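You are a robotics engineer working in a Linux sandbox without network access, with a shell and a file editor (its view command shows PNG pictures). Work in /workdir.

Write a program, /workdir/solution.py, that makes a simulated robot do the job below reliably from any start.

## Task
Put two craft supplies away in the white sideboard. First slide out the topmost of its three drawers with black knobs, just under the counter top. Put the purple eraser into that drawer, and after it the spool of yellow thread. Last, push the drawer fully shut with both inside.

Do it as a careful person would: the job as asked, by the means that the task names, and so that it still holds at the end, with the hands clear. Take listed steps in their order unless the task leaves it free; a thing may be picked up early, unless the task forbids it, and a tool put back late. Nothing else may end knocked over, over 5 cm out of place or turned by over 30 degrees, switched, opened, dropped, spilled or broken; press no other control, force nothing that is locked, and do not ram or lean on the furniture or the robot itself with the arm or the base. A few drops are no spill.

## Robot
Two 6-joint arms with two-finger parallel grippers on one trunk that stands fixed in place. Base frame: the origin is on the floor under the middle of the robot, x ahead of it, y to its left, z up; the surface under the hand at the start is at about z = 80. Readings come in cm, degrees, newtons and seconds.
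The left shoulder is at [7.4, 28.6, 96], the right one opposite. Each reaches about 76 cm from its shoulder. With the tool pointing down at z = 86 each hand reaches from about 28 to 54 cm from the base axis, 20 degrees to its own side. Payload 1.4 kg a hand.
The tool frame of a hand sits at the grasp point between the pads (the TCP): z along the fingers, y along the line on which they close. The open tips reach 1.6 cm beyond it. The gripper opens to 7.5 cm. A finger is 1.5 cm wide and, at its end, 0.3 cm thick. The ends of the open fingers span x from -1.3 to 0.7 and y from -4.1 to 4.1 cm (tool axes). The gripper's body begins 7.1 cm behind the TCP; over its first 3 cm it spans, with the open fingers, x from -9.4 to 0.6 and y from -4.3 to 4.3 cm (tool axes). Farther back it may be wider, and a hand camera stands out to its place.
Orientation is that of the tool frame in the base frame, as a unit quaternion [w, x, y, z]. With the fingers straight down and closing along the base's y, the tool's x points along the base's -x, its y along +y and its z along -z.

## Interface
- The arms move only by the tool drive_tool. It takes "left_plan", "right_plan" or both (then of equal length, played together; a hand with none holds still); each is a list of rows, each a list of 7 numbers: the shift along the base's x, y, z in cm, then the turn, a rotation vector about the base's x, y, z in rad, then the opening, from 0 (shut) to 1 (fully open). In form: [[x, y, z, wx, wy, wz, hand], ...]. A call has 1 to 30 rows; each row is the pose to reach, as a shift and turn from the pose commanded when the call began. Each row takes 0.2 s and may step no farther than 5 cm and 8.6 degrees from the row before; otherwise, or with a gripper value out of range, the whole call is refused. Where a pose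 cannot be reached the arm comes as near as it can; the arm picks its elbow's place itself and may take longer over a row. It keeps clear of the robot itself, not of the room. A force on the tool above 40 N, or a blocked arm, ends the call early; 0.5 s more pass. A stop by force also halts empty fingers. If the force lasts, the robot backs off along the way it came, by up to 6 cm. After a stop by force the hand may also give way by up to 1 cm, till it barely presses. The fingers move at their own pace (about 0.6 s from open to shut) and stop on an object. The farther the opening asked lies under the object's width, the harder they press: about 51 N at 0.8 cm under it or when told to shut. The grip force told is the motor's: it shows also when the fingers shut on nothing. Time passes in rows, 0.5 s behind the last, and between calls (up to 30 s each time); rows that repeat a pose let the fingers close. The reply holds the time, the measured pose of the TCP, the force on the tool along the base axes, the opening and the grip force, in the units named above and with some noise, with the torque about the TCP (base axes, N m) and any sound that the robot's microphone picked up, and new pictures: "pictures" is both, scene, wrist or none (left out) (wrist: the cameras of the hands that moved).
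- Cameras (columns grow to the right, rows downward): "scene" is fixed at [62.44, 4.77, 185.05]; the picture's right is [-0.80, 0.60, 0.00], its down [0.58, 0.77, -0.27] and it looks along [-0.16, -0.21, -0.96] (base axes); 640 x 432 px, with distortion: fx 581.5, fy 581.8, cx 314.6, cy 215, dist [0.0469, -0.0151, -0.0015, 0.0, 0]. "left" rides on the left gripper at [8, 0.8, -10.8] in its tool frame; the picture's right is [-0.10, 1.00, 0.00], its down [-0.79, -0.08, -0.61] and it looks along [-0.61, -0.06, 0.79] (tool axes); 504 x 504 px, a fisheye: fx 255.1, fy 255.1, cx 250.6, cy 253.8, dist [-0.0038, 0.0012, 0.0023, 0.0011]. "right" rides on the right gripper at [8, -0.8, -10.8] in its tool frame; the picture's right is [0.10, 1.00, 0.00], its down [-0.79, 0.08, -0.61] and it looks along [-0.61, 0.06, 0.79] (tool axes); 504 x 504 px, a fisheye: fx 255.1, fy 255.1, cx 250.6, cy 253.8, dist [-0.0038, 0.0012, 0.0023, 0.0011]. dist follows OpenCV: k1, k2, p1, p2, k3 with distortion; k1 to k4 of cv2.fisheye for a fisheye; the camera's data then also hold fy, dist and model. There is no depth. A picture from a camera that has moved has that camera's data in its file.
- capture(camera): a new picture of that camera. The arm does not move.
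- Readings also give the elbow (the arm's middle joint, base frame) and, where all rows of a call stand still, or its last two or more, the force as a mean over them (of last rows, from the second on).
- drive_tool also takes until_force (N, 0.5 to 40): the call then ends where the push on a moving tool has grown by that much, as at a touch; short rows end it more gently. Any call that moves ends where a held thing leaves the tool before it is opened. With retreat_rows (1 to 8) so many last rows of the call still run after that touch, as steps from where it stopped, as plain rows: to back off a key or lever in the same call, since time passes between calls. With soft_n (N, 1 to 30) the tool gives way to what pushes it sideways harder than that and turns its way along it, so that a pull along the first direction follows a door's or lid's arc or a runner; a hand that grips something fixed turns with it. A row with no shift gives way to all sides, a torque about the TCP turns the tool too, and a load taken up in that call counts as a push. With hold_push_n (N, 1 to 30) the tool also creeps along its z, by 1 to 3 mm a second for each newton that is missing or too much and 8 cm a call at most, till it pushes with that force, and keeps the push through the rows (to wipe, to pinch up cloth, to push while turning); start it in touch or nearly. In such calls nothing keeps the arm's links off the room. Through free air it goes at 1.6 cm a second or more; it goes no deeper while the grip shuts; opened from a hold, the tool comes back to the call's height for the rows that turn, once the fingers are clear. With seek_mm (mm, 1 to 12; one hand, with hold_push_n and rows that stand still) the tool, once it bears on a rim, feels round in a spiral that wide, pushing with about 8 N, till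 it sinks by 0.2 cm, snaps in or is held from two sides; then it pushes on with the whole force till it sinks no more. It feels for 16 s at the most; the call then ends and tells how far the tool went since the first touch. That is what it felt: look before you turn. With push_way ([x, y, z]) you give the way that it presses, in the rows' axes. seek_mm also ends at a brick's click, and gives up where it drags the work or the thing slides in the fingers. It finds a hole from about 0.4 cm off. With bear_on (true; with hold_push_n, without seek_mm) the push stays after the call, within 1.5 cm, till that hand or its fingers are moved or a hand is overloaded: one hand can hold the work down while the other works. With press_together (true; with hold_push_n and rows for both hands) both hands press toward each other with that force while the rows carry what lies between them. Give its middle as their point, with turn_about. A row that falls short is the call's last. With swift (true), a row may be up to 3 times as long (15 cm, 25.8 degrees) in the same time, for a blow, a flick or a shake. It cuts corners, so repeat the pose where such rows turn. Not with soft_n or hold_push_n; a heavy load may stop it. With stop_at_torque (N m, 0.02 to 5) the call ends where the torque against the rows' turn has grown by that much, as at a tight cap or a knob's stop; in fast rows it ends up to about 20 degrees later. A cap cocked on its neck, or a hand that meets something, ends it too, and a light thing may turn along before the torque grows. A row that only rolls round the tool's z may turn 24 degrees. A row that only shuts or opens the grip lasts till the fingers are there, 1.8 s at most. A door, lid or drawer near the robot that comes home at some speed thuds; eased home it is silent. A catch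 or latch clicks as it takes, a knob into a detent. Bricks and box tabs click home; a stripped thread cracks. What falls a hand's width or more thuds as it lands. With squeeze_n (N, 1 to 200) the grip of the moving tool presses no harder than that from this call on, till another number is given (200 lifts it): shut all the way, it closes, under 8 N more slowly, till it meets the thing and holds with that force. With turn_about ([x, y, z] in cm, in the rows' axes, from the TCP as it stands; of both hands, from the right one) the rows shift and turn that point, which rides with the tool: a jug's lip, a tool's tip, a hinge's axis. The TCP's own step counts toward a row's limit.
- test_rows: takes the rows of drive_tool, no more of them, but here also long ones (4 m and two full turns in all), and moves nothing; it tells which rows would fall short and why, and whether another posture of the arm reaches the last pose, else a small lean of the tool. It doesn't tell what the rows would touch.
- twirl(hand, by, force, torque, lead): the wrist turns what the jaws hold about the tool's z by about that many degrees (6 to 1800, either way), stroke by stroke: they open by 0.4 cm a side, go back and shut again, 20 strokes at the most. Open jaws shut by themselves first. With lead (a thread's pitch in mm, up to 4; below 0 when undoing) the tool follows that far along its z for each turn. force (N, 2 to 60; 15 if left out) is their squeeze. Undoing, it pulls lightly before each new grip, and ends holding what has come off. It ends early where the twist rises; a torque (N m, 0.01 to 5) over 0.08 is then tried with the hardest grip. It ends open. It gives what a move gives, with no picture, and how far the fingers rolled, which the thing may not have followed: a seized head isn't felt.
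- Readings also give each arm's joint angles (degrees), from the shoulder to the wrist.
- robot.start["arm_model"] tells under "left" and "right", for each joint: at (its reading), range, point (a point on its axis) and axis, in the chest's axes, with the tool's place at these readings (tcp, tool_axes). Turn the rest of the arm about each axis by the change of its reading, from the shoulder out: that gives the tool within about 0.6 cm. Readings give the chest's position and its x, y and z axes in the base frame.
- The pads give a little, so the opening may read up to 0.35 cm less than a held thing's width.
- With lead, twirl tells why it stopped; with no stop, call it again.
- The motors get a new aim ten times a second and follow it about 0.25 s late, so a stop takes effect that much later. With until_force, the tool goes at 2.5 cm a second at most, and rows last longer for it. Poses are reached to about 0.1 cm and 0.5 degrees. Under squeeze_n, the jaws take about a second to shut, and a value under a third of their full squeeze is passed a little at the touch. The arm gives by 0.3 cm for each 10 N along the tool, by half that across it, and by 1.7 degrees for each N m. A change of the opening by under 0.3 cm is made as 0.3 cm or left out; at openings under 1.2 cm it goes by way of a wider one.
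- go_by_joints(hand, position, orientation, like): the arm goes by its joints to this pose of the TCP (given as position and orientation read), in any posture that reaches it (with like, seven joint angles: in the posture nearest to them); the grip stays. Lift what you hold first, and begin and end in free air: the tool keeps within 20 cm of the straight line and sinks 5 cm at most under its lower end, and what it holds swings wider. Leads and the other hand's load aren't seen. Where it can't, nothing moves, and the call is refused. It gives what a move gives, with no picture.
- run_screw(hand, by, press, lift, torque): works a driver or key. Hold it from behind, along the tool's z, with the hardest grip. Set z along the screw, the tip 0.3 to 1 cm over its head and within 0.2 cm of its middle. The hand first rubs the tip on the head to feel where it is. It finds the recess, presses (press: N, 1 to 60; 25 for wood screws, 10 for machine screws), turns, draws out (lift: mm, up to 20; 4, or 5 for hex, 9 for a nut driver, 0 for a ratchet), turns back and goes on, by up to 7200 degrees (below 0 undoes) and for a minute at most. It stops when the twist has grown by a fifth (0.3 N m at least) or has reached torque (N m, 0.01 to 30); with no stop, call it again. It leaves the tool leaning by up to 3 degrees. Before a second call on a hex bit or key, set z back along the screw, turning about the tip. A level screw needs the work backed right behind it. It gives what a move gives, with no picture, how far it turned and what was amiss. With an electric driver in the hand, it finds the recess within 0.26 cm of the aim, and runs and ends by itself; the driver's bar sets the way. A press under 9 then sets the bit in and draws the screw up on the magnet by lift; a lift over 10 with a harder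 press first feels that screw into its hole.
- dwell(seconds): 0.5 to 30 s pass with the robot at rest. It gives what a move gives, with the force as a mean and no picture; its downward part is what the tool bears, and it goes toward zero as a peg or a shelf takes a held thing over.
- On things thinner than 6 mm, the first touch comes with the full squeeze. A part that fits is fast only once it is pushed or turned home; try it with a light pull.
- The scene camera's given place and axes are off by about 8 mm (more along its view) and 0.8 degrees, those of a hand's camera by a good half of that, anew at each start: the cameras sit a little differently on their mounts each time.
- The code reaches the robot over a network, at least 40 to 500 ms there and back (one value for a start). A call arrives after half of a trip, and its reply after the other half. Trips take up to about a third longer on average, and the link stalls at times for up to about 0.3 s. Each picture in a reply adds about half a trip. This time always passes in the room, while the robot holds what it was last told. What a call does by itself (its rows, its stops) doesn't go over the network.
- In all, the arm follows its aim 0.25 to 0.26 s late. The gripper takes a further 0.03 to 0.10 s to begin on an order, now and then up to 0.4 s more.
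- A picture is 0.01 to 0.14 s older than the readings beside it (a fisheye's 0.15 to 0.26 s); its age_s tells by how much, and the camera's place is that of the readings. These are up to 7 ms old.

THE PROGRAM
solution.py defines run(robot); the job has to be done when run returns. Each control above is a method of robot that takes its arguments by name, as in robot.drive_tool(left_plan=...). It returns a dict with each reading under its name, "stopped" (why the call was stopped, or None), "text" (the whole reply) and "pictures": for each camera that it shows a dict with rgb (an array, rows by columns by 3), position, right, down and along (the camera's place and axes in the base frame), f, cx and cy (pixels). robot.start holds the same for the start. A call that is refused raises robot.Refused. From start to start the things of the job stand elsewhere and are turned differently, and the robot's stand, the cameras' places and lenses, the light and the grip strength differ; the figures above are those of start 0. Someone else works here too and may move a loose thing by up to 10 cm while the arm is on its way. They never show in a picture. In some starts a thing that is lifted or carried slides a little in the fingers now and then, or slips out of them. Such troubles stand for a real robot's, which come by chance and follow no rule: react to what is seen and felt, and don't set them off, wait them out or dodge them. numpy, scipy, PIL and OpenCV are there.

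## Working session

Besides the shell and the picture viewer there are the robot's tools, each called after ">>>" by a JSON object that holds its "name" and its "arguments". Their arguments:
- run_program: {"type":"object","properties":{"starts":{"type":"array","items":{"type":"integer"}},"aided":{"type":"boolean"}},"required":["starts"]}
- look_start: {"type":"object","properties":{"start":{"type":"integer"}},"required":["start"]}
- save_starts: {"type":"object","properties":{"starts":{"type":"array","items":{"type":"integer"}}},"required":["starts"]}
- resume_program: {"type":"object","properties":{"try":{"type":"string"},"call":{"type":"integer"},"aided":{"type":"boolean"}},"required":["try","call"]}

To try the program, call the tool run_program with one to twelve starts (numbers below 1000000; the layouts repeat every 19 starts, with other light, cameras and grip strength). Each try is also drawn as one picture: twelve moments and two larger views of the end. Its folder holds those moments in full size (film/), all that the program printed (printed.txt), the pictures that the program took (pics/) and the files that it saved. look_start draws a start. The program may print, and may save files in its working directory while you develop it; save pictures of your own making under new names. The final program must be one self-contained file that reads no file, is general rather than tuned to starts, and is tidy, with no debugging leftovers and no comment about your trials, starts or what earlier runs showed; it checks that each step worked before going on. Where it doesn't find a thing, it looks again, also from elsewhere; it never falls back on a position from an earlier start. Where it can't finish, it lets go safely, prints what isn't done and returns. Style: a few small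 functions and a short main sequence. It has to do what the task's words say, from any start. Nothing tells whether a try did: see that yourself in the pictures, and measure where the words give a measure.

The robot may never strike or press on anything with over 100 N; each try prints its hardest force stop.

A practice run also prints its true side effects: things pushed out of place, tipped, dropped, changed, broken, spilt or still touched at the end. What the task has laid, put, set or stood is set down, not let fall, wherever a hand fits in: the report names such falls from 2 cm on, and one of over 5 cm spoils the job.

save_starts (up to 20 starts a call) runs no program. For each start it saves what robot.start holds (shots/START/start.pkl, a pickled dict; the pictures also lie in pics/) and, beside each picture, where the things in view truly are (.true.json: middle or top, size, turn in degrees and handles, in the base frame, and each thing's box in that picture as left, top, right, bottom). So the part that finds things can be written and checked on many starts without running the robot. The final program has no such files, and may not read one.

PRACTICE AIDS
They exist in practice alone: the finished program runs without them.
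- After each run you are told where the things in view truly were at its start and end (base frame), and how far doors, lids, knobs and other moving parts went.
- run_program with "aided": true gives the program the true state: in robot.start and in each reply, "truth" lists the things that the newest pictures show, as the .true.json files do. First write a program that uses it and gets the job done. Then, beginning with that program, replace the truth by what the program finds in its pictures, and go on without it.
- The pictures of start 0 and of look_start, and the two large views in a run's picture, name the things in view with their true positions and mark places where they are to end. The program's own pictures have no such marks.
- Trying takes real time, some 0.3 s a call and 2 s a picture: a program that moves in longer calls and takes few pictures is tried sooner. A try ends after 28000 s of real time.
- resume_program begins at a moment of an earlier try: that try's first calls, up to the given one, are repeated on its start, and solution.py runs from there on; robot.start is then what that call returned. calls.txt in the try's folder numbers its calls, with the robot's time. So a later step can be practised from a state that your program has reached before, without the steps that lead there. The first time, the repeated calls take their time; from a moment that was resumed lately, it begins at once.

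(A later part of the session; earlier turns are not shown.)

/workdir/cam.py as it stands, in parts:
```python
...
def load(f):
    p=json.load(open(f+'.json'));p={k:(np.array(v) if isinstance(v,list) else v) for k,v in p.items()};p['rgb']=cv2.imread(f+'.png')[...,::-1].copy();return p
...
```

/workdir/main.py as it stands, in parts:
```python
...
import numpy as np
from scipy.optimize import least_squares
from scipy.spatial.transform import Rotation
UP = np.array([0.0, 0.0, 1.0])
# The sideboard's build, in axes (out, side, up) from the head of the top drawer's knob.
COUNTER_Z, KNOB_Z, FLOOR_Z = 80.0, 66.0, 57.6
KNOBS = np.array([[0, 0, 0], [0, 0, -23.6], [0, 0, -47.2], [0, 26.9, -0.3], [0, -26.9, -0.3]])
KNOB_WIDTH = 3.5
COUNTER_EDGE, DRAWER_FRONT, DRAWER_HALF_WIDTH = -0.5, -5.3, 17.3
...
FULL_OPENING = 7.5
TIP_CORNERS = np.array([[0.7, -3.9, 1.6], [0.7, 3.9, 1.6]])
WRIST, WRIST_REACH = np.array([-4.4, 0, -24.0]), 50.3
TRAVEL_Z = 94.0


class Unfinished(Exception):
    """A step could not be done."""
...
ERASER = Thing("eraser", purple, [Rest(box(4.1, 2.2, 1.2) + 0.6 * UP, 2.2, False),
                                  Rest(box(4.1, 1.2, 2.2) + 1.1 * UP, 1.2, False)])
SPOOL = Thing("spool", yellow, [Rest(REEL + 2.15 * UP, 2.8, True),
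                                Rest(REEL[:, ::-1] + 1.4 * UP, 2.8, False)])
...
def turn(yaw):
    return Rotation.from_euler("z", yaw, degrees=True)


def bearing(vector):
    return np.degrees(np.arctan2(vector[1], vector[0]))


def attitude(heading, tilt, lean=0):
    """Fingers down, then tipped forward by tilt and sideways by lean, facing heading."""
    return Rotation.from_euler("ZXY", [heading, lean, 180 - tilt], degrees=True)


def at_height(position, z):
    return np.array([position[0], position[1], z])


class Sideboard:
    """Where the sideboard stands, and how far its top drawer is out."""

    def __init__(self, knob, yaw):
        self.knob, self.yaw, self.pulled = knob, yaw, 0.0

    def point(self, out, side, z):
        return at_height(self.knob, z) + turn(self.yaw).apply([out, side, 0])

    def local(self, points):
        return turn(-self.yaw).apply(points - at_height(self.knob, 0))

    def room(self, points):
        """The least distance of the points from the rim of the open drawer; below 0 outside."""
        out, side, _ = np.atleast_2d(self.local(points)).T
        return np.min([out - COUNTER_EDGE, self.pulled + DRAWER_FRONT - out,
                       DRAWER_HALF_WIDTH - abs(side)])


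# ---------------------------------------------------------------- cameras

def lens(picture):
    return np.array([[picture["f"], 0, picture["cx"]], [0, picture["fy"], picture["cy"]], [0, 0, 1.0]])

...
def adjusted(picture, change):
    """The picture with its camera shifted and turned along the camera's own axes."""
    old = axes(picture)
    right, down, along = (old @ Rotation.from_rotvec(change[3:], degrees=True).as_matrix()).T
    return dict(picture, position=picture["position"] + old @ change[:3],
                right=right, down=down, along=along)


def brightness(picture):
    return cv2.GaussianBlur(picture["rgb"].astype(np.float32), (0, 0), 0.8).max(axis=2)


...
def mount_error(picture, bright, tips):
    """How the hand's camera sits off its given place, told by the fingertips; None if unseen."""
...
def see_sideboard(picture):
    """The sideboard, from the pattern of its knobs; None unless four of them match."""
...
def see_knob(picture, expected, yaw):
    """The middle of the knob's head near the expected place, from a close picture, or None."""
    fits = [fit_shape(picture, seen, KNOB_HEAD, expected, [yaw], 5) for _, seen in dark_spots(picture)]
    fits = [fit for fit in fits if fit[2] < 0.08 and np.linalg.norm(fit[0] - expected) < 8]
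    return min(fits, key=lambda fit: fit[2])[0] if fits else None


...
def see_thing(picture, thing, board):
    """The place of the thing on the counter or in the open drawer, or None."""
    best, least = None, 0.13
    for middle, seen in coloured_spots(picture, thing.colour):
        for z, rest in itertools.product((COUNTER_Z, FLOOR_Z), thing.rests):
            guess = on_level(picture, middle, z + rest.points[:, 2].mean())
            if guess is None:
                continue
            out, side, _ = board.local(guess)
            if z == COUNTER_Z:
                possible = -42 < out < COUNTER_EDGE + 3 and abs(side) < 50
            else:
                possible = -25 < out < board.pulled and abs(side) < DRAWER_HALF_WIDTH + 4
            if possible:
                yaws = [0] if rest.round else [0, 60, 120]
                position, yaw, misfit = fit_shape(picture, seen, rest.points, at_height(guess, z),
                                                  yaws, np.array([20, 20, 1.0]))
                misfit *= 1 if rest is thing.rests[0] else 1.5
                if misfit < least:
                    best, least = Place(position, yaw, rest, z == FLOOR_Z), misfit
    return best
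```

```bash
cd /workdir && cat > t2.py <<'E'
import numpy as np,main as M,kin,pickle,itertools
from scipy.spatial.transform import Rotation as Rot
np.set_printoptions(precision=1,suppress=True,linewidth=200)
for q4 in (2,10,20,30):
    p,R,P=kin.fk('right',[0,30,0,q4,40,90,0],pts=True);print(q4,np.linalg.norm(P[4]-P[1]),P[1])
n=np.array([-.7071,.7071,0])
for K in ([49.4,-28.1,66],[49.4,-14,66],[52.9,-17.5,66],[56.4,-6.9,66],[60,-3.4,66]):
  for hand in ('left','right'):
    out=[]
    for rho,tilt in itertools.product((-60,-40,-20,0,20,40,60),(60,)):
        R=(Rot.from_rotvec(n*rho,degrees=True)*M.attitude(-45,tilt)).as_matrix();q=None;far=-1
        for d in (0,6,12,18,21,24,27,30,33):
            q,c=kin.ik(hand,K+n*d,R,q0=q,tries=3 if d==0 else 1)
            if c>.1:break
            far=d
        out.append(f'{rho}:{far}')
    print(K,hand,out)
E
python3 t2.py
```

```text
2 51.35574822030415 [  8. -30.  96.]
10 51.598898441816054 [  8. -30.  96.]
20 51.54948868474508 [  8. -30.  96.]
30 51.10796182721511 [  8. -30.  96.]
[49.4, -28.1, 66] left ['-60:-1', '-40:-1', '-20:-1', '0:-1', '20:-1', '40:-1', '60:-1']
[49.4, -28.1, 66] right ['-60:-1', '-40:0', '-20:24', '0:24', '20:27', '40:27', '60:6']
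[49.4, -14, 66] left ['-60:18', '-40:21', '-20:21', '0:21', '20:21', '40:21', '60:18']
[49.4, -14, 66] right ['-60:12', '-40:12', '-20:12', '0:18', '20:12', '40:-1', '60:-1']
[52.9, -17.5, 66] left ['-60:21', '-40:27', '-20:27', '0:27', '20:27', '40:24', '60:21']
[52.9, -17.5, 66] right ['-60:21', '-40:18', '-20:21', '0:21', '20:21', '40:-1', '60:-1']
[56.4, -6.9, 66] left ['-60:12', '-40:18', '-20:21', '0:24', '20:30', '40:33', '60:33']
[56.4, -6.9, 66] right ['-60:18', '-40:18', '-20:18', '0:6', '20:-1', '40:-1', '60:-1']
[60, -3.4, 66] left ['-60:12', '-40:18', '-20:24', '0:30', '20:33', '40:33', '60:33']
[60, -3.4, 66] right ['-60:21', '-40:18', '-20:12', '0:-1', '20:-1', '40:-1', '60:-1']
```

```bash
cd /workdir && python3 - <<'E'
s=open('main.py').read()
s=s.replace('''TIP_CORNERS = np.array([[0.7, -3.9, 1.6], [0.7, 3.9, 1.6]])
WRIST, WRIST_REACH = np.array([-4.4, 0, -24.0]), 50.3
TRAVEL_Z = 94.0
''','''PICK_OPENING = 6.0
TIP_CORNERS = np.array([[0.7, -3.9, 1.6], [0.7, 3.9, 1.6]])
HAND = np.array([[x, side * y, z] for side in (-1, 1) for x, y, z in [
    (0.7, 3.3, 1.6), (-1.3, 3.3, 1.6), (0.7, 3.8, -1), (-1.8, 3.8, -1), (0.6, 6.2, -7), (-9.4, 4.3, -7),
    (-4.4, 6.2, -8), (-12, 3, -17), (9.5, 2.5, -9.5), (9.5, 2.5, -12.5), (9.5, 0, -9.5), (9.5, 0, -12.5)]])
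WRIST, WRIST_REACH = np.array([-4.4, 0, -24.0]), 51.0
TRAVEL_Z = 94.0
''')
s=s.replace('''        """The least distance of the points from the rim of the open drawer; below 0 outside."""
        out, side, _ = np.atleast_2d(self.local(points)).T
        return np.min([out - COUNTER_EDGE, self.pulled + DRAWER_FRONT - out,
                       DRAWER_HALF_WIDTH - abs(side)])
''','''        """The least distance of the points from the open drawer's rim; below 0 outside it."""
        out, side, z = np.atleast_2d(self.local(points)).T
        return np.min([np.maximum(out - COUNTER_EDGE, z - COUNTER_Z),
                       np.maximum(self.pulled + DRAWER_FRONT - out, z - COUNTER_Z),
                       np.maximum(DRAWER_HALF_WIDTH - abs(side), z - RAIL_Z)])
''')
s=s.replace("COUNTER_Z, KNOB_Z, FLOOR_Z = 80.0, 66.0, 57.6","COUNTER_Z, RAIL_Z, KNOB_Z, FLOOR_Z = 80.0, 73.0, 66.0, 57.6")
s=s.replace('''            if guess is None:
                continue
            out, side, _ = board.local(guess)
            if z == COUNTER_Z:
                possible = -42 < out < COUNTER_EDGE + 3 and abs(side) < 50
            else:
                possible = -25 < out < board.pulled and abs(side) < DRAWER_HALF_WIDTH + 4
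            if possible:
''','''            if guess is not None and board.may_lie(at_height(guess, z), picture["position"]):
''')
s=s.replace('''

# ---------------------------------------------------------------- cameras
''','''
    def may_lie(self, position, eye):
        """Whether a thing at this position on the counter or the drawer's floor can be seen."""
        out, side, z = self.local(position)
        if z == COUNTER_Z:
            return -42 < out < COUNTER_EDGE + 3 and abs(side) < 50
        sight = position + (eye - position) * min(1, (COUNTER_Z - z) / (eye[2] - z))
        return (self.local(sight)[0] > COUNTER_EDGE - 2 and out < self.pulled
                and abs(side) < DRAWER_HALF_WIDTH + 4)


# ---------------------------------------------------------------- cameras
''')
s+='''

# ---------------------------------------------------------------- the arms

class Arm:
    """One arm with its hand and camera, and the latest readings of it."""

    def __init__(self, robot, hand):
        self.robot, self.hand, self.reply = robot, hand, robot.start
        self.opening = FULL_OPENING
        self.shoulder = np.array(robot.start["arm_model"][hand]["point"][0])
        self.shoulder[2] = robot.start["chest position"][2]
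        self.mount, self.brightest = np.zeros(6), 0

    def read(self, name):
        return np.array(self.reply[f"{self.hand}_{name}"])

    @property
    def position(self):
        return self.read("position")

    @property
    def rotation(self):
        return Rotation.from_quat(np.roll(self.read("orientation"), -1))

    def rows(self, poses, step, most):
        """Rows that lead straight from pose to pose, with at most so many for each."""
        rows, (start, held) = [], (self.position, self.rotation)
        for position, rotation in poses:
            shift, spin = position - start, (rotation * held.inv()).as_rotvec()
            count = min(most, 1 + int(max(norm(shift) / step, norm(spin) / 0.13)))
            for part in np.arange(1, count + 1) / count:
                turned = Rotation.from_rotvec(part * spin) * held * self.rotation.inv()
                row = np.r_[start + part * shift - self.position, turned.as_rotvec()]
                rows.append(row.tolist() + [self.opening / FULL_OPENING])
            start, held = position, rotation
        return rows

    def stretch(self, position, rotation):
        """The reach that is left over in this pose."""
        offset = position + rotation.apply(WRIST) - self.shoulder
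        return WRIST_REACH - np.hypot(norm(offset[:2]) - 2, offset[2])

    def can_follow(self, poses):
        rows = self.rows(poses, 4, 30 // len(poses))
        return "every row is in reach" in self.robot.test_rows(**{f"{self.hand}_plan": rows})["text"]

    def drive(self, position, rotation=None, step=4.0, **options):
        """Go straight to the pose; tell whether the move was stopped on the way."""
        rows = self.rows([(position, self.rotation if rotation is None else rotation)], step, 29)
        self.reply = self.robot.drive_tool(**{f"{self.hand}_plan": rows + rows[-1:]}, **options)
        return bool(self.reply["stopped"])

    def move(self, *poses):
        for pose in poses:
            if self.drive(*pose):
                raise Unfinished(f"the {self.hand} arm was stopped: {self.reply['stopped']}")

    def settle(self, position, rotation):
        """Go to the pose, and make up for what friction leaves of the way."""
        for _ in range(4):
            self.move((position, rotation))
            if norm(self.position - position) < 0.3:
                return

    def touch(self, way, force=9):
        """Go this way gently; tell whether the hand met something."""
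        return self.drive(self.position + way, step=0.6, until_force=force)

    def set_opening(self, opening):
        self.opening = opening
        self.drive(self.position)

    def holds(self, width):
        return abs(self.read("opening") - width) < 0.6 and self.read("finger_force") > 5

    def rise(self):
        """Go up to where the hand clears everything, drawn in as far as its reach demands."""
        position = at_height(self.position, max(TRAVEL_Z, self.position[2]))
        inward = at_height(self.shoulder - position, 0)
        while self.stretch(position, self.rotation) < 1.5 and norm(position - self.shoulder) > 30:
            position = position + inward / norm(inward)
        self.drive(position)

    def park(self):
        self.rise()
        self.move((np.array([25, 1.4 * self.shoulder[1], 100]), attitude(0, 0)))

    def look(self):
        """A picture from the hand's camera, with the camera's place trued on the open fingertips."""
        picture = self.robot.capture(camera=self.hand)["pictures"][self.hand]
        if self.read("opening") > FULL_OPENING - 0.15:
            self.brightest = np.maximum(self.brightest, brightness(picture))
            error = mount_error(picture, self.brightest, self.rotation.apply(TIP_CORNERS) + self.position)
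            self.mount = self.mount if error is None else error
        return adjusted(picture, self.mount)


# ---------------------------------------------------------------- the drawer

def find_sideboard(arm):
    for radius, heading in itertools.product((32, 26), (-25, -45, -5, -65, 15)):
        position = at_height(arm.shoulder, TRAVEL_Z + 2) + turn(heading).apply([radius, 0, 0])
        pose = position, attitude(heading, 27)
        if arm.can_follow([pose]):
            arm.move(pose)
            board = see_sideboard(arm.look())
            if board:
                return board
    raise Unfinished("the sideboard's knobs were not found")


def way_to_knob(board, rotation):
    """Poses that lead from above to just in front of the knob."""
    front = board.pulled + (3 if board.pulled else 10)
    return [(board.point(front, 0, TRAVEL_Z - 2), attitude(board.yaw + 180, 35)),
            (board.point(front, 0, KNOB_Z + 7), rotation),
            (board.point(board.pulled + 3, 0, KNOB_Z + 1.5), rotation)]


def plan_pull(board, arms):
    """The arm, the hand's rotation and the length for the longest pull within reach."""
    for length, arm, roll, tilt in itertools.product((26, 24, 22, 20), arms, (0, 20, -20, 40), (60, 56)):
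        rotation = Rotation.from_rotvec(roll * board.out, degrees=True) * attitude(board.yaw + 180, tilt)
        opened = Sideboard(board.knob, board.yaw, length)
        pull = [(board.knob + out * board.out, rotation) for out in (-2, length)]
        poses = way_to_knob(board, rotation) + pull + way_to_knob(opened, rotation)[::-1]
        if arm.stretch(*pull[0]) > 0 and arm.can_follow(poses):
            return arm, rotation, length
    raise Unfinished("the drawer's knob is out of reach")


def grip_knob(arm, board, rotation):
    """Take hold of the knob, correcting its place by close looks on the way."""
    for _ in range(3):
        arm.move(way_to_knob(board, rotation)[0])
        for stage in (1, 2):
            arm.settle(*way_to_knob(board, rotation)[stage])
            seen = see_knob(arm.look(), board.handle, board.yaw)
            if seen is not None:
                board.knob = seen - board.pulled * board.out
        if seen is not None:
            arm.settle(board.handle + 0.2 * board.out, rotation)
            arm.set_opening(0)
            if arm.holds(KNOB_WIDTH):
                return
        leave_knob(arm, board)
    raise Unfinished("the knob could not be gripped")


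def leave_knob(arm, board):
    arm.set_opening(FULL_OPENING)
    arm.move(*way_to_knob(board, arm.rotation)[::-1])


def slide_drawer(arm, board, distance, **options):
    """Move the held knob outward by the distance, letting the runners guide the hand."""
    start = arm.position
    stopped = arm.drive(start + distance * board.out, **options)
    moved = arm.position - start
    board.pulled += moved @ board.out
    return stopped, moved


def open_drawer(board, arms):
    """Pull the top drawer out; returns the arm and the rotation that did it."""
    arm, rotation, length = plan_pull(board, arms)
    for _ in range(3):
        grip_knob(arm, board, rotation)
        _, moved = slide_drawer(arm, board, length - board.pulled, step=1.2, soft_n=6)
        held = arm.holds(KNOB_WIDTH)
        if held and norm(moved) > 15:
            board.yaw = bearing(moved)
        leave_knob(arm, board)
        if held and board.pulled > length - 3:
            arm.park()
            return arm, rotation
    raise Unfinished("the drawer did not come out")


def shut_drawer(arm, board, rotation):
    for _ in range(3):
        grip_knob(arm, board, rotation)
        slide_drawer(arm, board, 2 - board.pulled, step=0.9, soft_n=6)
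        home, _ = slide_drawer(arm, board, -5, step=0.3, until_force=28)
        shut = home and board.pulled < 1.2
        board.pulled = 0 if shut else board.pulled
        leave_knob(arm, board)
        if shut:
            arm.park()
            return
    raise Unfinished("the drawer did not go home")


# ---------------------------------------------------------------- the things

def find_thing(arm, board, thing):
    """Look from where the hand is, then from the scene camera, then from over the sideboard."""
    place = see_thing(arm.look(), thing, board)
    if place is None:
        arm.park()
        place = see_thing(arm.robot.capture(camera="scene")["pictures"]["scene"], thing, board)
    for out, side in ((-5, 12), (9, 6), (-5, 28), (-16, 20), (-2, 0)):
        position = board.point(out, side, TRAVEL_Z + 3)
        pose = position, attitude(bearing(position - arm.shoulder), 38)
        if place is None and arm.can_follow([pose]):
            arm.move(pose)
            place = see_thing(arm.look(), thing, board)
    return place


def grip_point(base, rotation):
    """Where the TCP is when the fingertips touch the surface on both sides of the base point."""
    tips = rotation.apply(HAND[HAND[:, 2] > 1])
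    return base - at_height(tips.mean(axis=0) * 0.3, tips[:, 2].min())


def way_to_thing(base, rotation):
    """Poses that lead from above to the grip, the last one."""
    grip = grip_point(base, rotation)
    near, along = grip + 3.5 * UP, rotation.apply([0, 0, 1])
    if base[2] < RAIL_Z:
        return [(at_height(grip, COUNTER_Z + 7), rotation), (near + 5 * UP, rotation),
                (near, rotation), (grip, rotation)]
    return [(near - 10 * along, rotation), (near - 5 * along, rotation), (near, rotation), (grip, rotation)]


def awkwardness(arm, board, base, rotation, others):
    """What speaks against having the hand at this base point: little room, little reach left."""
    poses = way_to_thing(base, rotation)
    hand = rotation.apply(HAND) + poses[-1][0]
    room = board.room(hand) if base[2] < RAIL_Z else 9
    for other in others:
        body = turn(other.yaw).apply(other.rest.points) + other.position
        room = min(room, cdist(np.vstack([hand, base]), body).min() - 1.5)
    stretch = min(arm.stretch(*pose) for pose in poses)
    if room < -1 or stretch < 0:
        return np.inf
    return max(0, 3.5 - room) ** 2 + max(0, 2.5 - stretch) ** 2


def drawer_spots(arm, board, tilt, lean, others):
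    """Cost, base point and rotation of the spots where a thing can be set down, best first."""
    middle = (COUNTER_EDGE + board.pulled + DRAWER_FRONT) / 2
    spots = []
    for out, side, swing in itertools.product((0, -2.5, 2.5), range(-10, 7, 2), (0, -15, 15, 30)):
        base, rotation = board.point(middle + out, side, FLOOR_Z), attitude(board.yaw - 90 + swing, tilt, lean)
        cost = awkwardness(arm, board, base, rotation, others) + abs(swing) / 60 + abs(out) / 10 - side / 4
        spots.append((cost, base, rotation))
    return sorted((spot for spot in spots if spot[0] < np.inf), key=lambda spot: spot[0])


def plan_carry(arm, board, place, others):
    """The hand's rotation for the grip, and the poses that take the thing into the drawer."""
    ahead = bearing(place.position - arm.shoulder)
    if place.rest.round:
        headings = [(ahead + swing, abs(swing) / 30) for swing in range(-90, 91, 15)]
    else:
        headings = [(place.yaw + flip + skew, (skew / 10) ** 2) for flip in (0, 180) for skew in range(-30, 31, 10)]
    plans = []
    for tilt, lean in itertools.product((12, 20, 27, 33, 39, 45), (0, -8, 8)):
        spots = drawer_spots(arm, board, tilt, lean, others)[:3]
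        for (heading, cost), (spot_cost, *spot) in itertools.product(headings, spots):
            rotation = attitude(heading, tilt, lean)
            cost += awkwardness(arm, board, place.position, rotation, others)
            plans.append((cost + spot_cost + abs(lean) / 2 + abs(tilt - 25) / 12, rotation, spot))
    for cost, rotation, spot in sorted(plans, key=lambda plan: plan[0])[:60]:
        way_in, way_down = way_to_thing(place.position, rotation), way_to_thing(*spot)
        if cost < np.inf and arm.can_follow(way_in + way_in[1:2] + way_down[:1] + way_down[-1:]):
            return rotation, way_down
    raise Unfinished("it lies out of reach")


def pick_up(arm, board, thing, place, rotation):
    """Close in on the thing under fresh looks and grip it; None if it was missed or has moved."""
    for stage in (0, 1, 2):
        arm.settle(*way_to_thing(place.position, rotation)[stage])
        seen = see_thing(arm.look(), thing, board)
        if seen is None or seen.rest is not place.rest or norm(seen.position - place.position) > 2.5:
            return None
        if not seen.rest.round:
            rotation = turn((seen.yaw - place.yaw + 90) % 180 - 90) * rotation
        place = seen
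    arm.opening = PICK_OPENING
    grip = grip_point(place.position, rotation)
    arm.settle(grip + 2 * UP, rotation)
    if not arm.touch(-4.5 * UP) or arm.position[2] > grip[2] + 0.9:
        return None
    surface = arm.position[2]
    for _ in range(8):
        if arm.position[2] < surface + 0.2:
            arm.drive(arm.position + 0.3 * UP)
    arm.set_opening(0)
    return place if arm.holds(place.rest.width) else None


def set_down(arm, board, place, way_down):
    """Carry the held thing over the counter into the drawer, and lower it till it rests."""
    carry_z = way_down[0][0][2]
    side = np.clip(board.local(place.position)[1], -8, 8)
    lifted = way_to_thing(place.position, arm.rotation)[2]
    poses = [lifted] if place.in_drawer else [lifted, (board.point(-3, side, carry_z), way_down[0][1]), way_down[0]]
    for position, rotation in poses + way_down[2:3]:
        if arm.drive(position, rotation, step=2.5) or not arm.holds(place.rest.width):
            return
    arm.touch(-7 * UP)
    arm.set_opening(place.rest.width + 2)
    arm.move((arm.position + 8 * UP, arm.rotation))


def stow(arm, board, thing):
    """Put the thing into the open drawer, and see that it is there."""
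    for _ in range(10):
        place = find_thing(arm, board, thing)
        if place is None:
            raise Unfinished(f"the {thing.name} was not found")
        if place.in_drawer:
            board.contents.append(place)
            return
        picture = arm.look()
        others = [see_thing(picture, other, board) for other in (ERASER, SPOOL) if other is not thing]
        rotation, way_down = plan_carry(arm, board, place, [p for p in others if p] + board.contents)
        place = pick_up(arm, board, thing, place, rotation)
        if place:
            set_down(arm, board, place, way_down)
        arm.set_opening(FULL_OPENING)
        if not place:
            arm.rise()
    raise Unfinished(f"the {thing.name} could not be picked up")


def run(robot):
    left, right = Arm(robot, "left"), Arm(robot, "right")
    try:
        right.park()
        board = find_sideboard(left)
        puller, rotation = open_drawer(board, (left, right))
        stow(right, board, ERASER)
        right.rise()
        stow(right, board, SPOOL)
        right.park()
        shut_drawer(puller, board, rotation)
    except Unfinished as trouble:
        print("Not done:", trouble)
'''
s=s.replace('''    def __init__(self, knob, yaw):
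        self.knob, self.yaw, self.pulled = knob, yaw, 0.0
''','''    def __init__(self, knob, yaw, pulled=0.0):
        self.knob, self.yaw, self.pulled, self.contents = knob, yaw, pulled, []

    @property
    def out(self):
        return turn(self.yaw).apply([1, 0, 0])

    @property
    def handle(self):
        return self.knob + self.pulled * self.out
''')
s=s.replace("from scipy.optimize","from numpy.linalg import norm\nfrom scipy.optimize").replace("np.linalg.norm","norm").replace("from scipy.spatial.transform","from scipy.spatial.distance import cdist\nfrom scipy.spatial.transform")
open('main.py','w').write(s)
E
python3 -c "
import pickle
d=pickle.load(open('shots/0/start.pkl','rb'));print(d.keys());print(d['pictures']['left'].keys(), type(d['pictures']['left']['position']), type(d['pictures']['left']['dist']))"
cat > dbg.py <<'E'


# ======== development wrapper
import functools, pickle, time
np.set_printoptions(precision=2, suppress=True, linewidth=220)
LOG = open("log.txt", "w")
TRUTH = {}
def say(*a):
    print(*a, file=LOG, flush=True)
def short(v):
    if isinstance(v, Place):
        return f"P({v.position} y{v.yaw:.0f} w{v.rest.width}{'r' if v.rest.round else ''}{' DRAWER' if v.in_drawer else ''})"
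    if isinstance(v, Sideboard):
        return f"B({v.knob} y{v.yaw:.1f} p{v.pulled:.2f})"
    if isinstance(v, Rotation):
        e = v.as_euler("ZXY", degrees=True)
        return f"R(h{e[0]:.0f} t{(180 - e[2] + 180) % 360 - 180:.0f} l{e[1]:.0f})"
    if isinstance(v, Arm):
        return v.hand
    if isinstance(v, Thing):
        return v.name
    if isinstance(v, dict):
        return "pic"
    if isinstance(v, (list, tuple)):
        return "[" + ",".join(short(x) for x in v[-3:]) + "]"
    return str(v)
def traced(f, enter=False):
    @functools.wraps(f)
    def g(*a, **k):
        if enter:
            say(">>", f.__name__, *map(short, a))
        t = time.time()
        r = f(*a, **k)
        say("<<" if enter else "  ", f.__name__, *([] if enter else [short(x) for x in a if isinstance(x, Thing)]), "=", short(r), *([] if enter else [f"{time.time() - t:.1f}s"]))
        return r
    return g
for _n in "see_sideboard see_knob see_thing mount_error plan_pull plan_carry".split():
    globals()[_n] = traced(globals()[_n])
for _n in "grip_knob slide_drawer open_drawer shut_drawer pick_up set_down stow".split():
    globals()[_n] = traced(globals()[_n], True)
class Spy:
    def __init__(s, robot):
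        s.robot, s.start, s.Refused, s.n = robot, robot.start, robot.Refused, 0
    def __getattr__(s, name):
        def call(**k):
            r = getattr(s.robot, name)(**k)
            s.n += 1
            if name == "drive_tool":
                h = "left" if "left_plan" in k else "right"
                rows = k[h + "_plan"]
                say(f"{s.n:3d} {h[0]} t{r['t']} n{len(rows)} d{np.array(rows[-1][:3])} -> {r[h + '_position']} F{r[h + '_ft_force']} op{r[h + '_opening']}/{r[h + '_finger_force']:.0f}",
                    {a: b for a, b in k.items() if "plan" not in a} or "", (r["stopped"] or "")[:110], *[l for l in r["text"].split("\n") if "sound" in l or "heard" in l or "short" in l][:2])
            elif name == "capture":
                say(f"{s.n:3d} capture", k["camera"], *[f"{t['name']}{t['centre']}y{t.get('yaw')}" for t in r.get("truth", []) if t["name"] in ("eraser", "thread spool") and t["centre"][2] < 86])
            elif name == "test_rows" and "every row" not in r["text"]:
                say(f"{s.n:3d} test", r["text"][:150].replace("\n", " "))
            return r
        return call
_run = run
def run(robot):
    _run(Spy(robot))
E
cat main.py dbg.py > solution.py && python3 -c "import solution" && python3 tv.py | cut -c1-150
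```

```text
dict_keys(['stopped', 'text', 't', 'left_position', 'left_orientation', 'left_ft_force', 'left_wrist_torque', 'left_opening', 'left_finger_force', 'left_joint angles', 'left_elbow', 'right_position', 'right_orientation', 'right_ft_force', 'right_wrist_torque', 'right_opening', 'right_finger_force', 'right_joint angles', 'right_elbow', 'chest position', 'chest axes', 'pictures', 'arm_model'])
dict_keys(['position', 'right', 'down', 'along', 'f', 'cx', 'cy', 'fy', 'dist', 'model', 'age_s', 'rgb']) <class 'numpy.ndarray'> <class 'numpy.ndarray'>
0 None 0.1s | [-0.85 -0.06 -0.34] 2 0.1s | [ 0.19 -0.59 -0.14]  0.1s | None
1 None 0.1s | [-1.05 -0.94 -0.22] -2 0.0s | [-1.25  0.04  0.  ]  0.1s | None
2 [ 1.64 -0.85] 0.3 0.2s | [ 0.63  1.3  -0.26] -2 0.1s | [-0.92  1.08 -0.13]  0.1s | None
3 [1.89 0.08] -0.5 0.2s | [-1.68  0.14 -0.42] 1 0.1s | [-0.81 -0.28 -0.09]  0.1s | [-0.28  0.04 -0.24 -0.   -0.07 -0.03]
4 [-0.04 -2.27] -1.1 0.2s | [-0.37 -0.53 -0.26] -0 0.1s | [ 0.05  0.3  -0.06]  0.1s | None
5 [1.33 1.01] -1.7 0.1s | [-1.5  -0.84 -0.3 ] -4 0.1s | [-0.62  0.07 -0.08]  0.1s | None
6 [ 0.36 -1.82] -3.8 0.1s | [ 0.06  0.3  -0.42] 1 0.1s | [ 0.05 -0.34 -0.04]  0.1s | None
7 [ 1.3  -2.35] -2.0 0.2s | [-0.23  2.06 -0.31] 3 0.1s | [ 0.54  1.05 -0.13]  0.1s | [ 0.6  -0.18  0.06  0.04  0.17 -0.08]
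8 [ 1.79 -1.6 ] -1.7 0.2s | [ 0.72 -1.07 -0.53] 4 0.1s | [ 0.56  0.46 -0.17]  0.1s | None
9 [1.63 0.82] -1.9 0.1s | [ 2.17 -2.28 -0.47] -1 0.1s | [ 1.13 -1.84 -0.12]  0.1s | None
10 [ 1.57 -1.11] -2.1 0.1s | [-1.57 -0.78 -0.35] 5 0.1s | [-0.81  0.3  -0.18]  0.1s | None
11 None 0.1s | [-0.63 -1.57 -0.29] 0 0.1s | [ 0.43 -1.32 -0.04]  0.1s | None
12 None 0.1s | [ 0.15 -1.2  -0.25] 3 0.0s | [-0.4  -0.08 -0.04]  0.1s | [ 0.04 -0.2   0.35  0.03  0.03 -0.08]
13 None 0.2s | [ 1.35 -1.31 -0.2 ] 10 0.1s | [ 0.28 -0.57 -0.11]  0.1s | [-0.46 -0.25  0.59  0.04 -0.11 -0.07]
14 [ 0.44 -1.64] -2.1 0.1s | [ 1.81 -0.1  -0.2 ] 1 0.1s | [ 0.6  -0.36 -0.14]  0.1s | None
15 [1.4  2.51] 5.9 0.2s | [-1.32 -0.66 -0.25] -7 0.0s | [-0.89  0.45 -0.06]  0.1s | None
16 None 0.1s | [-0.14  0.02 -0.19] -2 0.1s | [-0.96 -0.27 -0.12]  0.1s | None
17 [ 1.57 -0.53] 0.3 0.1s | [-0.25 -2.48 -0.35] 3 0.1s | [ 0.87 -1.84 -0.17]  0.1s | None
18 [ 8.76 -9.9 ] 72.5 0.1s | [-1.41 -0.73 -0.1 ] -0 0.1s | [-0.25 -0.6   0.05]  0.1s | None
```

>>> {"name": "run_program", "arguments": {"starts": [0], "aided": true}}

```text
start 0: the program ran to its end; ended at 182 s after 182 calls; force stops 0; side effects: none; picture: runs/007_start0/film.png
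truly, at the start (base frame, cm): top sideboard drawer middle [70.4, -20.9, 62.7], slid to 0.0 (shut 0.0, open 40.8); eraser middle [50.7, -24.5, 80.6], turned -42.0 degrees; thread spool middle [65.6, -14.5, 82.2], turned -65.0 degrees; heart pattern middle [28.6, -54.1, 80.0], its own corners [[31.1, -36.1, 80.0], [10.8, -57.8, 80.0], [26.2, -72.1, 80.0], [46.5, -50.4, 80.0]], 100% lying open; teaspoon middle [46.7, -35.3, 80.7], turned -45.0 degrees; thread spool middle [44.5, -78.6, 89.2], turned -135.0 degrees; lint roller middle [53.4, -51.3, 82.6], turned -45.0 degrees; button middle [51.8, -71.5, 87.2], turned -135.0 degrees; pot lid middle [51.4, -72.2, 83.0], turned -135.0 degrees; small buttons drawer middle [52.5, -75.0, 88.5], slid to 0.0 (shut 0.0, open 9.0); small thread drawer middle [45.3, -82.2, 88.5], slid to 0.0 (shut 0.0, open 9.0); thread spool middle [43.9, -83.6, 89.2], turned -85.0 degrees; button middle [52.2, -77.5, 87.2], turned -15.0 degrees; trimmings box middle [49.2, -78.8, 86.4], turned -135.0 degrees; small stones drawer middle [52.5, -75.0, 82.2], slid to 0.0 (shut 0.0, open 9.0); small spares drawer middle [45.3, -82.2, 82.2], slid to 0.0 (shut 0.0, open 9.0)
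truly, at the end (base frame, cm): top sideboard drawer middle [53.1, -3.6, 62.7], slid to 24.5 (shut 0.0, open 40.8); eraser middle [51.4, -28.2, 80.6], turned -33.0 degrees; top sideboard drawer inside top [57.7, -8.2, 57.6], turned -135.0 degrees; thread spool middle [64.1, -15.8, 82.2], turned -55.0 degrees; red patch middle [58.8, -25.4, 80.2], its own corners [[59.6, -10.4, 80.0], [47.2, -31.3, 80.1], [57.4, -40.1, 81.6], [73.0, -20.9, 80.0]], 94% lying open; teaspoon middle [46.7, -35.3, 80.7], turned -45.0 degrees; bead bowl middle [63.6, -45.2, 82.6], turned -135.0 degrees; lint roller middle [53.4, -51.3, 82.6], turned -45.0 degrees; lid middle [79.2, -39.6, 90.4], turned -135.0 degrees; bead jar middle [79.2, -39.6, 85.4], turned -135.0 degrees; press dial middle [70.8, -1.5, 85.0], turned to 0.0 degrees (shut 0.0, open 270.0); heart pattern middle [28.6, -54.1, 80.0], its own corners [[31.1, -36.1, 80.0], [10.8, -57.8, 80.0], [26.2, -72.1, 80.0], [46.5, -50.4, 80.0]], 100% lying open; pen pot middle [65.8, -62.9, 84.9], turned -135.0 degrees; press power key middle [75.9, 2.6, 83.2], slid to -0.0 (shut 0.0, open 0.2)
truly, parts that move: top sideboard drawer slides from 0 (shut) to 408 (open) mm: 0 at the start, 0 to 245 on the way, 245 at the end; small buttons drawer slides from 0 (shut) to 90 (open) mm: 0 at the start, 0 to 0 on the way, 0 at the end; small thread drawer slides from 0 (shut) to 90 (open) mm: 0 at the start, 0 to 0 on the way, 0 at the end; small stones drawer slides from 0 (shut) to 90 (open) mm: 0 at the start, 0 to 0 on the way, 0 at the end; small spares drawer slides from 0 (shut) to 90 (open) mm: 0 at the start, 0 to 0 on the way, 0 at the end; press dial turns from 0 (shut) to 270 (open) degrees: 0 at the start, 0 to 0 on the way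, 0 at the end; press power key slides from 0 (shut) to 2 (open) mm: -0 at the start, -0 to -0 on the way, -0 at the end; middle sideboard drawer slides from 0 (shut) to 408 (open) mm: 0 at the start, 0 to 0 on the way, 0 at the end
Not done: the eraser could not be picked up
```

```bash
cd /workdir && ls runs/007_start0 && cut -c1-230 runs/007_start0/log.txt | head -130
```

```text
calls.txt
film
film.png
log.txt
pics
printed.txt
solution.py
  1 r t1.0 n2 d[0. 0. 0.] -> [22.8, -49.65, 99.9] F[-0.2, 0.7, -0.1] op7.51/0  
  2 r t2.2 n3 d[2.2  7.65 0.1 ] -> [25.31, -42.33, 99.97] F[2.0, -2.0, 1.5] op7.51/0  
  4 l t4.2 n6 d[ 8.03 11.73 -4.01] -> [35.16, 16.47, 95.99] F[2.9, -2.8, 1.7] op7.51/0  
  5 capture left eraser[50.7, -24.5, 80.6]y-42.0 thread spool[65.6, -14.5, 82.2]y-65.0
   mount_error = [-0.14  0.22  0.27 -0.08  0.01 -0.29] 0.0s
   see_sideboard = B([57.66 -8.82 66.  ] y134.8 p0.00) 0.2s
>> open_drawer B([57.66 -8.82 66.  ] y134.8 p0.00) [left,right]
   plan_pull = [left,R(h-45 t60 l0),26] 0.5s
>> grip_knob left B([57.66 -8.82 66.  ] y134.8 p0.00) R(h-45 t60 l0)
  7 l t7.1 n8 d[ 15.45 -18.2   -3.99] -> [50.63, -1.29, 92.45] F[-5.5, 3.3, -1.5] op7.51/0  
  8 l t9.8 n6 d[ -0.02  -0.44 -19.45] -> [50.42, -2.08, 72.92] F[0.8, -0.9, 2.8] op7.51/0  
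  9 l t10.8 n2 d[0.19 0.35 0.08] -> [50.61, -1.8, 73.02] F[0.2, -0.3, 1.8] op7.51/0  
 10 capture left eraser[50.7, -24.5, 80.6]y-42.0 thread spool[65.6, -14.5, 82.2]y-65.0
   mount_error = [-0.12  0.23  0.26 -0.08  0.02 -0.32] 0.0s
   see_knob = [56.82 -8.46 67.4 ] 0.1s
 11 l t12.7 n4 d[ 4.09 -4.53 -5.52] -> [54.72, -6.27, 67.58] F[-4.1, 3.1, 2.5] op7.51/0  
 12 capture left eraser[50.7, -24.5, 80.6]y-42.0 thread spool[65.6, -14.5, 82.2]y-65.0
   mount_error = [-0.15  0.23  0.29 -0.08  0.01 -0.32] 0.0s
   see_knob = [56.37 -8.23 67.35] 0.1s
 13 l t14.1 n2 d[ 1.51 -1.82 -0.23] -> [56.32, -7.95, 67.33] F[-3.7, 3.0, 2.7] op7.51/0  
 14 l t15.5 n2 d[0. 0. 0.] -> [56.27, -8.03, 67.31] F[-4.0, 3.5, 4.0] op3.37/51  
<< grip_knob = None
>> slide_drawer left B([56.37 -8.23 67.35] y134.8 p0.00) 26.0
 15 l t20.8 n23 d[-18.32  18.45   0.  ] -> [38.58, 9.76, 67.03] F[3.8, -5.9, -0.1] op3.37/51 {'soft_n': 6} 
<< slide_drawer = [False,[-17.69  17.79  -0.28]]
 16 l t23.0 n2 d[0. 0. 0.] -> [38.85, 9.56, 67.18] F[0.2, -0.4, 0.3] op7.51/0  
 17 l t23.8 n2 d[-2.29  2.13  0.32] -> [36.56, 11.53, 66.85] F[-1.1, -1.0, -2.1] op7.51/0   left hand out of reach, approached as far as the arm can: row 1 (row 1: joint 4 at its end (1 is at the shoulder); short by 1.6 cm and 0.0
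 18 l t25.1 n3 d[0.   0.16 6.15] -> [36.65, 11.67, 72.82] F[-0.8, -2.1, -4.3] op7.51/0  
 19 l t26.9 n6 d[-0.09  0.02 19.18] -> [36.54, 11.97, 91.81] F[0.3, -0.5, -1.8] op7.51/0  
 20 l t28.0 n2 d[0.   0.   2.19] -> [36.69, 11.89, 94.08] F[0.8, 0.8, -1.5] op7.51/0  
 21 l t30.6 n10 d[-11.69  30.11   5.92] -> [24.92, 41.87, 100.33] F[-2.8, -1.9, -1.9] op7.51/0  
<< open_drawer = [left,R(h-45 t60 l0)]
>> stow right B([56.37 -8.23 67.35] y134.8 p25.09) eraser
 22 capture right eraser[50.7, -24.5, 80.6]y-42.0 thread spool[65.6, -14.5, 82.2]y-65.0
   mount_error = [ 0.46 -0.4   0.38  0.08  0.1   0.2 ] 0.0s
   see_thing eraser = None 0.0s
 23 r t31.9 n2 d[0. 0. 0.] -> [25.31, -42.32, 99.97] F[2.7, -0.4, 2.0] op7.51/0  
 24 r t33.0 n2 d[-0.31  0.32  0.03] -> [24.85, -41.9, 100.0] F[3.9, -3.9, 3.0] op7.51/0  
 25 capture scene eraser[50.7, -24.5, 80.6]y-42.0 thread spool[65.6, -14.5, 82.2]y-65.0
   see_thing eraser = P([ 49.85 -24.57  79.65] y140 w2.2) 0.1s
 26 capture right eraser[50.7, -24.5, 80.6]y-42.0 thread spool[65.6, -14.5, 82.2]y-65.0
   mount_error = [ 0.46 -0.41  0.37  0.08  0.1   0.24] 0.0s
   see_thing spool = None 0.0s
   plan_carry = [R(h-40 t20 l0),[[[49.39 -1.57 67.84],R(h45 t20 l0)],[[49.39 -1.57 62.84],R(h45 t20 l0)],[[49.39 -1.57 59.34],R(h45 t20 l0)]]] 0.7s
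>> pick_up right B([56.37 -8.23 67.35] y134.8 p25.09) eraser P([ 49.85 -24.57  79.65] y140 w2.2) R(h-40 t20 l0)
 28 r t36.3 n9 d[22.21 19.71 -5.71] -> [46.87, -21.79, 94.62] F[-4.2, -1.2, -1.5] op7.51/0  
 29 r t37.3 n2 d[ 0.19 -0.4  -0.33] -> [47.2, -22.01, 94.58] F[-2.8, -0.7, 0.8] op7.51/0  
 30 r t39.3 n2 d[-0.14 -0.18 -0.29] -> [46.9, -22.49, 93.5] F[-0.1, 1.2, 1.4] op7.51/0  
 31 r t40.3 n2 d[0.16 0.3  0.79] -> [46.98, -22.45, 93.94] F[-2.7, -0.6, -2.1] op7.51/0  
 32 capture right eraser[50.7, -24.5, 80.6]y-42.0 thread spool[65.6, -14.5, 82.2]y-65.0
   mount_error = [ 0.46 -0.37  0.36  0.07  0.1   0.18] 0.0s
   see_thing eraser = P([ 50.99 -25.66  77.58] y139 w2.2) 0.0s
<< pick_up = None
 33 r t41.6 n2 d[0. 0. 0.] -> [46.98, -22.45, 93.93] F[-3.0, -0.5, -1.2] op7.51/0  
 34 r t42.7 n2 d[0.   0.   0.07] -> [46.98, -22.46, 93.94] F[-3.6, -0.9, -1.4] op7.51/0  
 35 capture right eraser[50.7, -24.5, 80.6]y-42.0 thread spool[65.6, -14.5, 82.2]y-65.0
   mount_error = [ 0.45 -0.38  0.35  0.07  0.1   0.18] 0.0s
   see_thing eraser = P([ 50.95 -25.63  77.62] y139 w2.2) 0.1s
 36 capture right eraser[50.7, -24.5, 80.6]y-42.0 thread spool[65.6, -14.5, 82.2]y-65.0
   mount_error = [ 0.45 -0.38  0.34  0.07  0.1   0.18] 0.0s
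   see_thing spool = P([ 65.22 -14.89  79.68] y3 w2.8) 0.0s
   plan_carry = [R(h-41 t20 l0),[[[49.39 -1.57 67.84],R(h45 t20 l0)],[[49.39 -1.57 62.84],R(h45 t20 l0)],[[49.39 -1.57 59.34],R(h45 t20 l0)]]] 0.8s
>> pick_up right B([56.37 -8.23 67.35] y134.8 p25.09) eraser P([ 50.95 -25.63  77.62] y139 w2.2) R(h-41 t20 l0)
 38 r t44.7 n2 d[ 1.2  -0.77 -1.68] -> [48.09, -23.22, 92.66] F[0.3, 0.6, 1.3] op7.51/0  
 39 r t45.7 n2 d[ 0.09 -0.01 -0.4 ] -> [48.38, -23.14, 92.59] F[-1.9, -0.7, 1.7] op7.51/0  
 40 r t46.8 n2 d[-0.2  -0.09 -0.33] -> [48.29, -23.18, 92.19] F[1.2, 1.2, 1.9] op7.51/0  
 41 capture right eraser[50.7, -24.5, 80.6]y-42.0 thread spool[65.6, -14.5, 82.2]y-65.0
   mount_error = [ 0.5  -0.4   0.37  0.08  0.11  0.22] 0.0s
   see_thing eraser = P([ 50.82 -25.43  77.79] y140 w2.2) 0.0s
 42 r t48.3 n3 d[ 1.03 -0.99 -4.46] -> [49.08, -24.16, 87.52] F[1.9, 1.1, 1.2] op7.51/0  
 43 r t49.4 n2 d[ 0.24 -0.01  0.21] -> [49.1, -24.25, 87.53] F[-5.5, -1.0, -0.4] op7.51/0  
 44 r t51.2 n2 d[0.22 0.08 0.2 ] -> [49.48, -24.11, 87.95] F[-5.3, -1.3, -1.9] op7.51/0  
 45 capture right eraser[50.7, -24.5, 80.6]y-42.0 thread spool[65.6, -14.5, 82.2]y-65.0
   mount_error = [ 0.46 -0.37  0.37  0.07  0.1   0.22] 0.0s
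   see_thing eraser = P([ 51.13 -25.28  77.78] y138 w2.2) 0.0s
 46 r t52.8 n3 d[ 1.46 -1.01 -4.93] -> [51.12, -24.96, 83.38] F[-0.9, -0.2, 1.4] op7.51/0  
 47 r t53.8 n2 d[-0.18 -0.16 -0.36] -> [51.05, -25.07, 83.05] F[0.0, 0.5, 1.9] op7.51/0  
 48 capture right eraser[50.7, -24.5, 80.6]y-42.0 thread spool[65.6, -14.5, 82.2]y-65.0
   mount_error = [ 0.49 -0.42  0.38  0.08  0.11  0.22] 0.0s
   see_thing eraser = P([ 51.39 -25.35  78.05] y-40 w2.2) 0.0s
 49 r t55.1 n2 d[ 0.15 -0.12 -1.26] -> [51.2, -25.17, 81.75] F[-3.7, -0.6, 1.2] op5.99/0  
 50 r t56.8 n9 d[ 0.   0.  -4.5] -> [51.66, -25.15, 81.8] F[1.3, 0.7, 0.5] op5.99/0 {'until_force': 9} stopped in row 5 (right hand): the force on the tool changed by as much as was asked; the commanded pose now l
<< pick_up = None
 51 r t58.0 n2 d[0. 0. 0.] -> [51.65, -25.13, 81.8] F[-0.1, 1.1, 1.5] op7.51/0  
 52 r t59.9 n5 d[ 0.   0.  12.2] -> [51.51, -25.12, 92.83] F[-1.1, -0.5, -3.2] op7.51/0  
 53 capture right eraser[50.7, -24.8, 80.6]y-41.0 thread spool[65.4, -14.6, 82.2]y-64.0
   mount_error = [ 0.5  -0.4   0.36  0.08  0.11  0.2 ] 0.0s
   see_thing eraser = P([ 50.31 -25.31  77.78] y140 w2.2) 0.0s
 54 capture right eraser[50.7, -24.8, 80.6]y-41.0 thread spool[65.4, -14.6, 82.2]y-64.0
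   mount_error = [ 0.5  -0.4   0.35  0.08  0.11  0.2 ] 0.0s
   see_thing spool = P([ 65.93 -14.61  78.08] y-0 w2.8r) 0.0s
   plan_carry = [R(h-40 t20 l0),[[[49.39 -1.57 67.84],R(h45 t20 l0)],[[49.39 -1.57 62.84],R(h45 t20 l0)],[[49.39 -1.57 59.34],R(h45 t20 l0)]]] 0.9s
>> pick_up right B([56.37 -8.23 67.35] y134.8 p25.09) eraser P([ 50.31 -25.31  77.78] y140 w2.2) R(h-40 t20 l0)
 56 r t62.2 n3 d[-4.    2.17 -0.41] -> [47.72, -22.99, 93.11] F[6.5, 1.1, 1.1] op7.51/0  
 57 r t63.2 n2 d[-0.21  0.04 -0.69] -> [47.42, -23.0, 92.57] F[4.3, 0.3, 1.2] op7.51/0  
 58 capture right eraser[50.7, -24.8, 80.6]y-41.0 thread spool[65.4, -14.6, 82.2]y-64.0
   mount_error = [ 0.47 -0.38  0.34  0.08  0.11  0.17] 0.0s
   see_thing eraser = P([ 50.81 -25.45  77.83] y140 w2.2) 0.1s
 59 r t64.7 n3 d[ 1.88 -1.2  -4.8 ] -> [49.34, -24.07, 88.52] F[0.2, 0.8, 2.5] op7.51/0  
 60 r t65.8 n2 d[-0.04 -0.13 -0.75] -> [49.23, -24.22, 87.71] F[-0.7, -0.6, 0.7] op7.51/0  
 61 capture right eraser[50.7, -24.8, 80.6]y-41.0 thread spool[65.4, -14.6, 82.2]y-64.0
   mount_error = [ 0.49 -0.38  0.36  0.07  0.11  0.21] 0.0s
   see_thing eraser = P([ 51.1  -25.57  77.93] y138 w2.2) 0.0s
 62 r t67.3 n3 d[ 1.68 -1.18 -4.53] -> [50.65, -25.42, 83.07] F[-2.2, 0.7, 0.8] op7.51/0  
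 63 capture right eraser[50.7, -24.8, 80.6]y-41.0 thread spool[65.4, -14.6, 82.2]y-64.0
   mount_error = [ 0.5  -0.4   0.35  0.08  0.11  0.2 ] 0.0s
   see_thing eraser = P([ 51.49 -25.52  77.99] y139 w2.2) 0.0s
 64 r t68.6 n2 d[ 0.65  0.06 -1.34] -> [51.24, -25.41, 81.72] F[-3.6, 0.3, 1.3] op5.99/0  
 65 r t70.4 n9 d[ 0.   0.  -4.5] -> [51.9, -25.38, 81.82] F[1.9, -0.1, 0.4] op5.99/0 {'until_force': 9} stopped in row 5 (right hand): the force on the tool changed by as much as was asked; the commanded pose now l
<< pick_up = None
 66 r t71.7 n2 d[0. 0. 0.] -> [51.91, -25.36, 81.82] F[-0.1, 0.7, 0.9] op7.51/0  
 67 r t73.3 n5 d[ 0.    0.   12.18] -> [51.67, -25.39, 93.16] F[-0.5, 0.4, -2.3] op7.51/0  
 68 capture right eraser[50.7, -25.1, 80.6]y-40.0 thread spool[65.3, -14.7, 82.2]y-63.0
   mount_error = [ 0.46 -0.41  0.35  0.08  0.1   0.19] 0.0s
   see_thing eraser = P([ 50.23 -25.71  77.86] y142 w2.2) 0.0s
 69 capture right eraser[50.7, -25.1, 80.6]y-40.0 thread spool[65.3, -14.7, 82.2]y-63.0
   mount_error = [ 0.46 -0.41  0.35  0.08  0.1   0.19] 0.0s
   see_thing spool = P([ 65.8  -14.78  78.05] y0 w2.8r) 0.0s
   plan_carry = [R(h-38 t20 l0),[[[49.39 -1.57 67.84],R(h45 t20 l0)],[[49.39 -1.57 62.84],R(h45 t20 l0)],[[49.39 -1.57 59.34],R(h45 t20 l0)]]] 0.8s
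>> pick_up right B([56.37 -8.23 67.35] y134.8 p25.09) eraser P([ 50.23 -25.71  77.86] y142 w2.2) R(h-38 t20 l0)
 71 r t75.5 n3 d[-4.33  1.95 -0.66] -> [47.6, -23.63, 92.91] F[5.0, 0.8, 1.9] op7.51/0  
 72 r t77.4 n2 d[-0.26  0.19 -0.41] -> [47.22, -23.18, 92.8] F[-0.7, 0.1, -1.1] op7.51/0  
 73 r t79.2 n2 d[ 0.12 -0.26 -0.3 ] -> [47.38, -23.36, 92.77] F[-2.5, 0.3, 0.0] op7.51/0  
 74 capture right eraser[50.7, -25.1, 80.6]y-40.0 thread spool[65.3, -14.7, 82.2]y-63.0
   mount_error = [ 0.47 -0.38  0.39  0.07  0.11  0.19] 0.0s
   see_thing eraser = P([ 50.81 -25.93  77.96] y140 w2.2) 0.0s
 75 r t80.7 n3 d[ 1.93 -1.32 -4.87] -> [49.35, -24.58, 88.16] F[-0.5, 0.4, 1.2] op7.51/0  
 76 capture right eraser[50.7, -25.1, 80.6]y-40.0 thread spool[65.3, -14.7, 82.2]y-63.0
   mount_error = [ 0.51 -0.39  0.37  0.08  0.12  0.19] 0.0s
   see_thing eraser = P([ 51.07 -25.89  77.82] y139 w2.2) 0.0s
```

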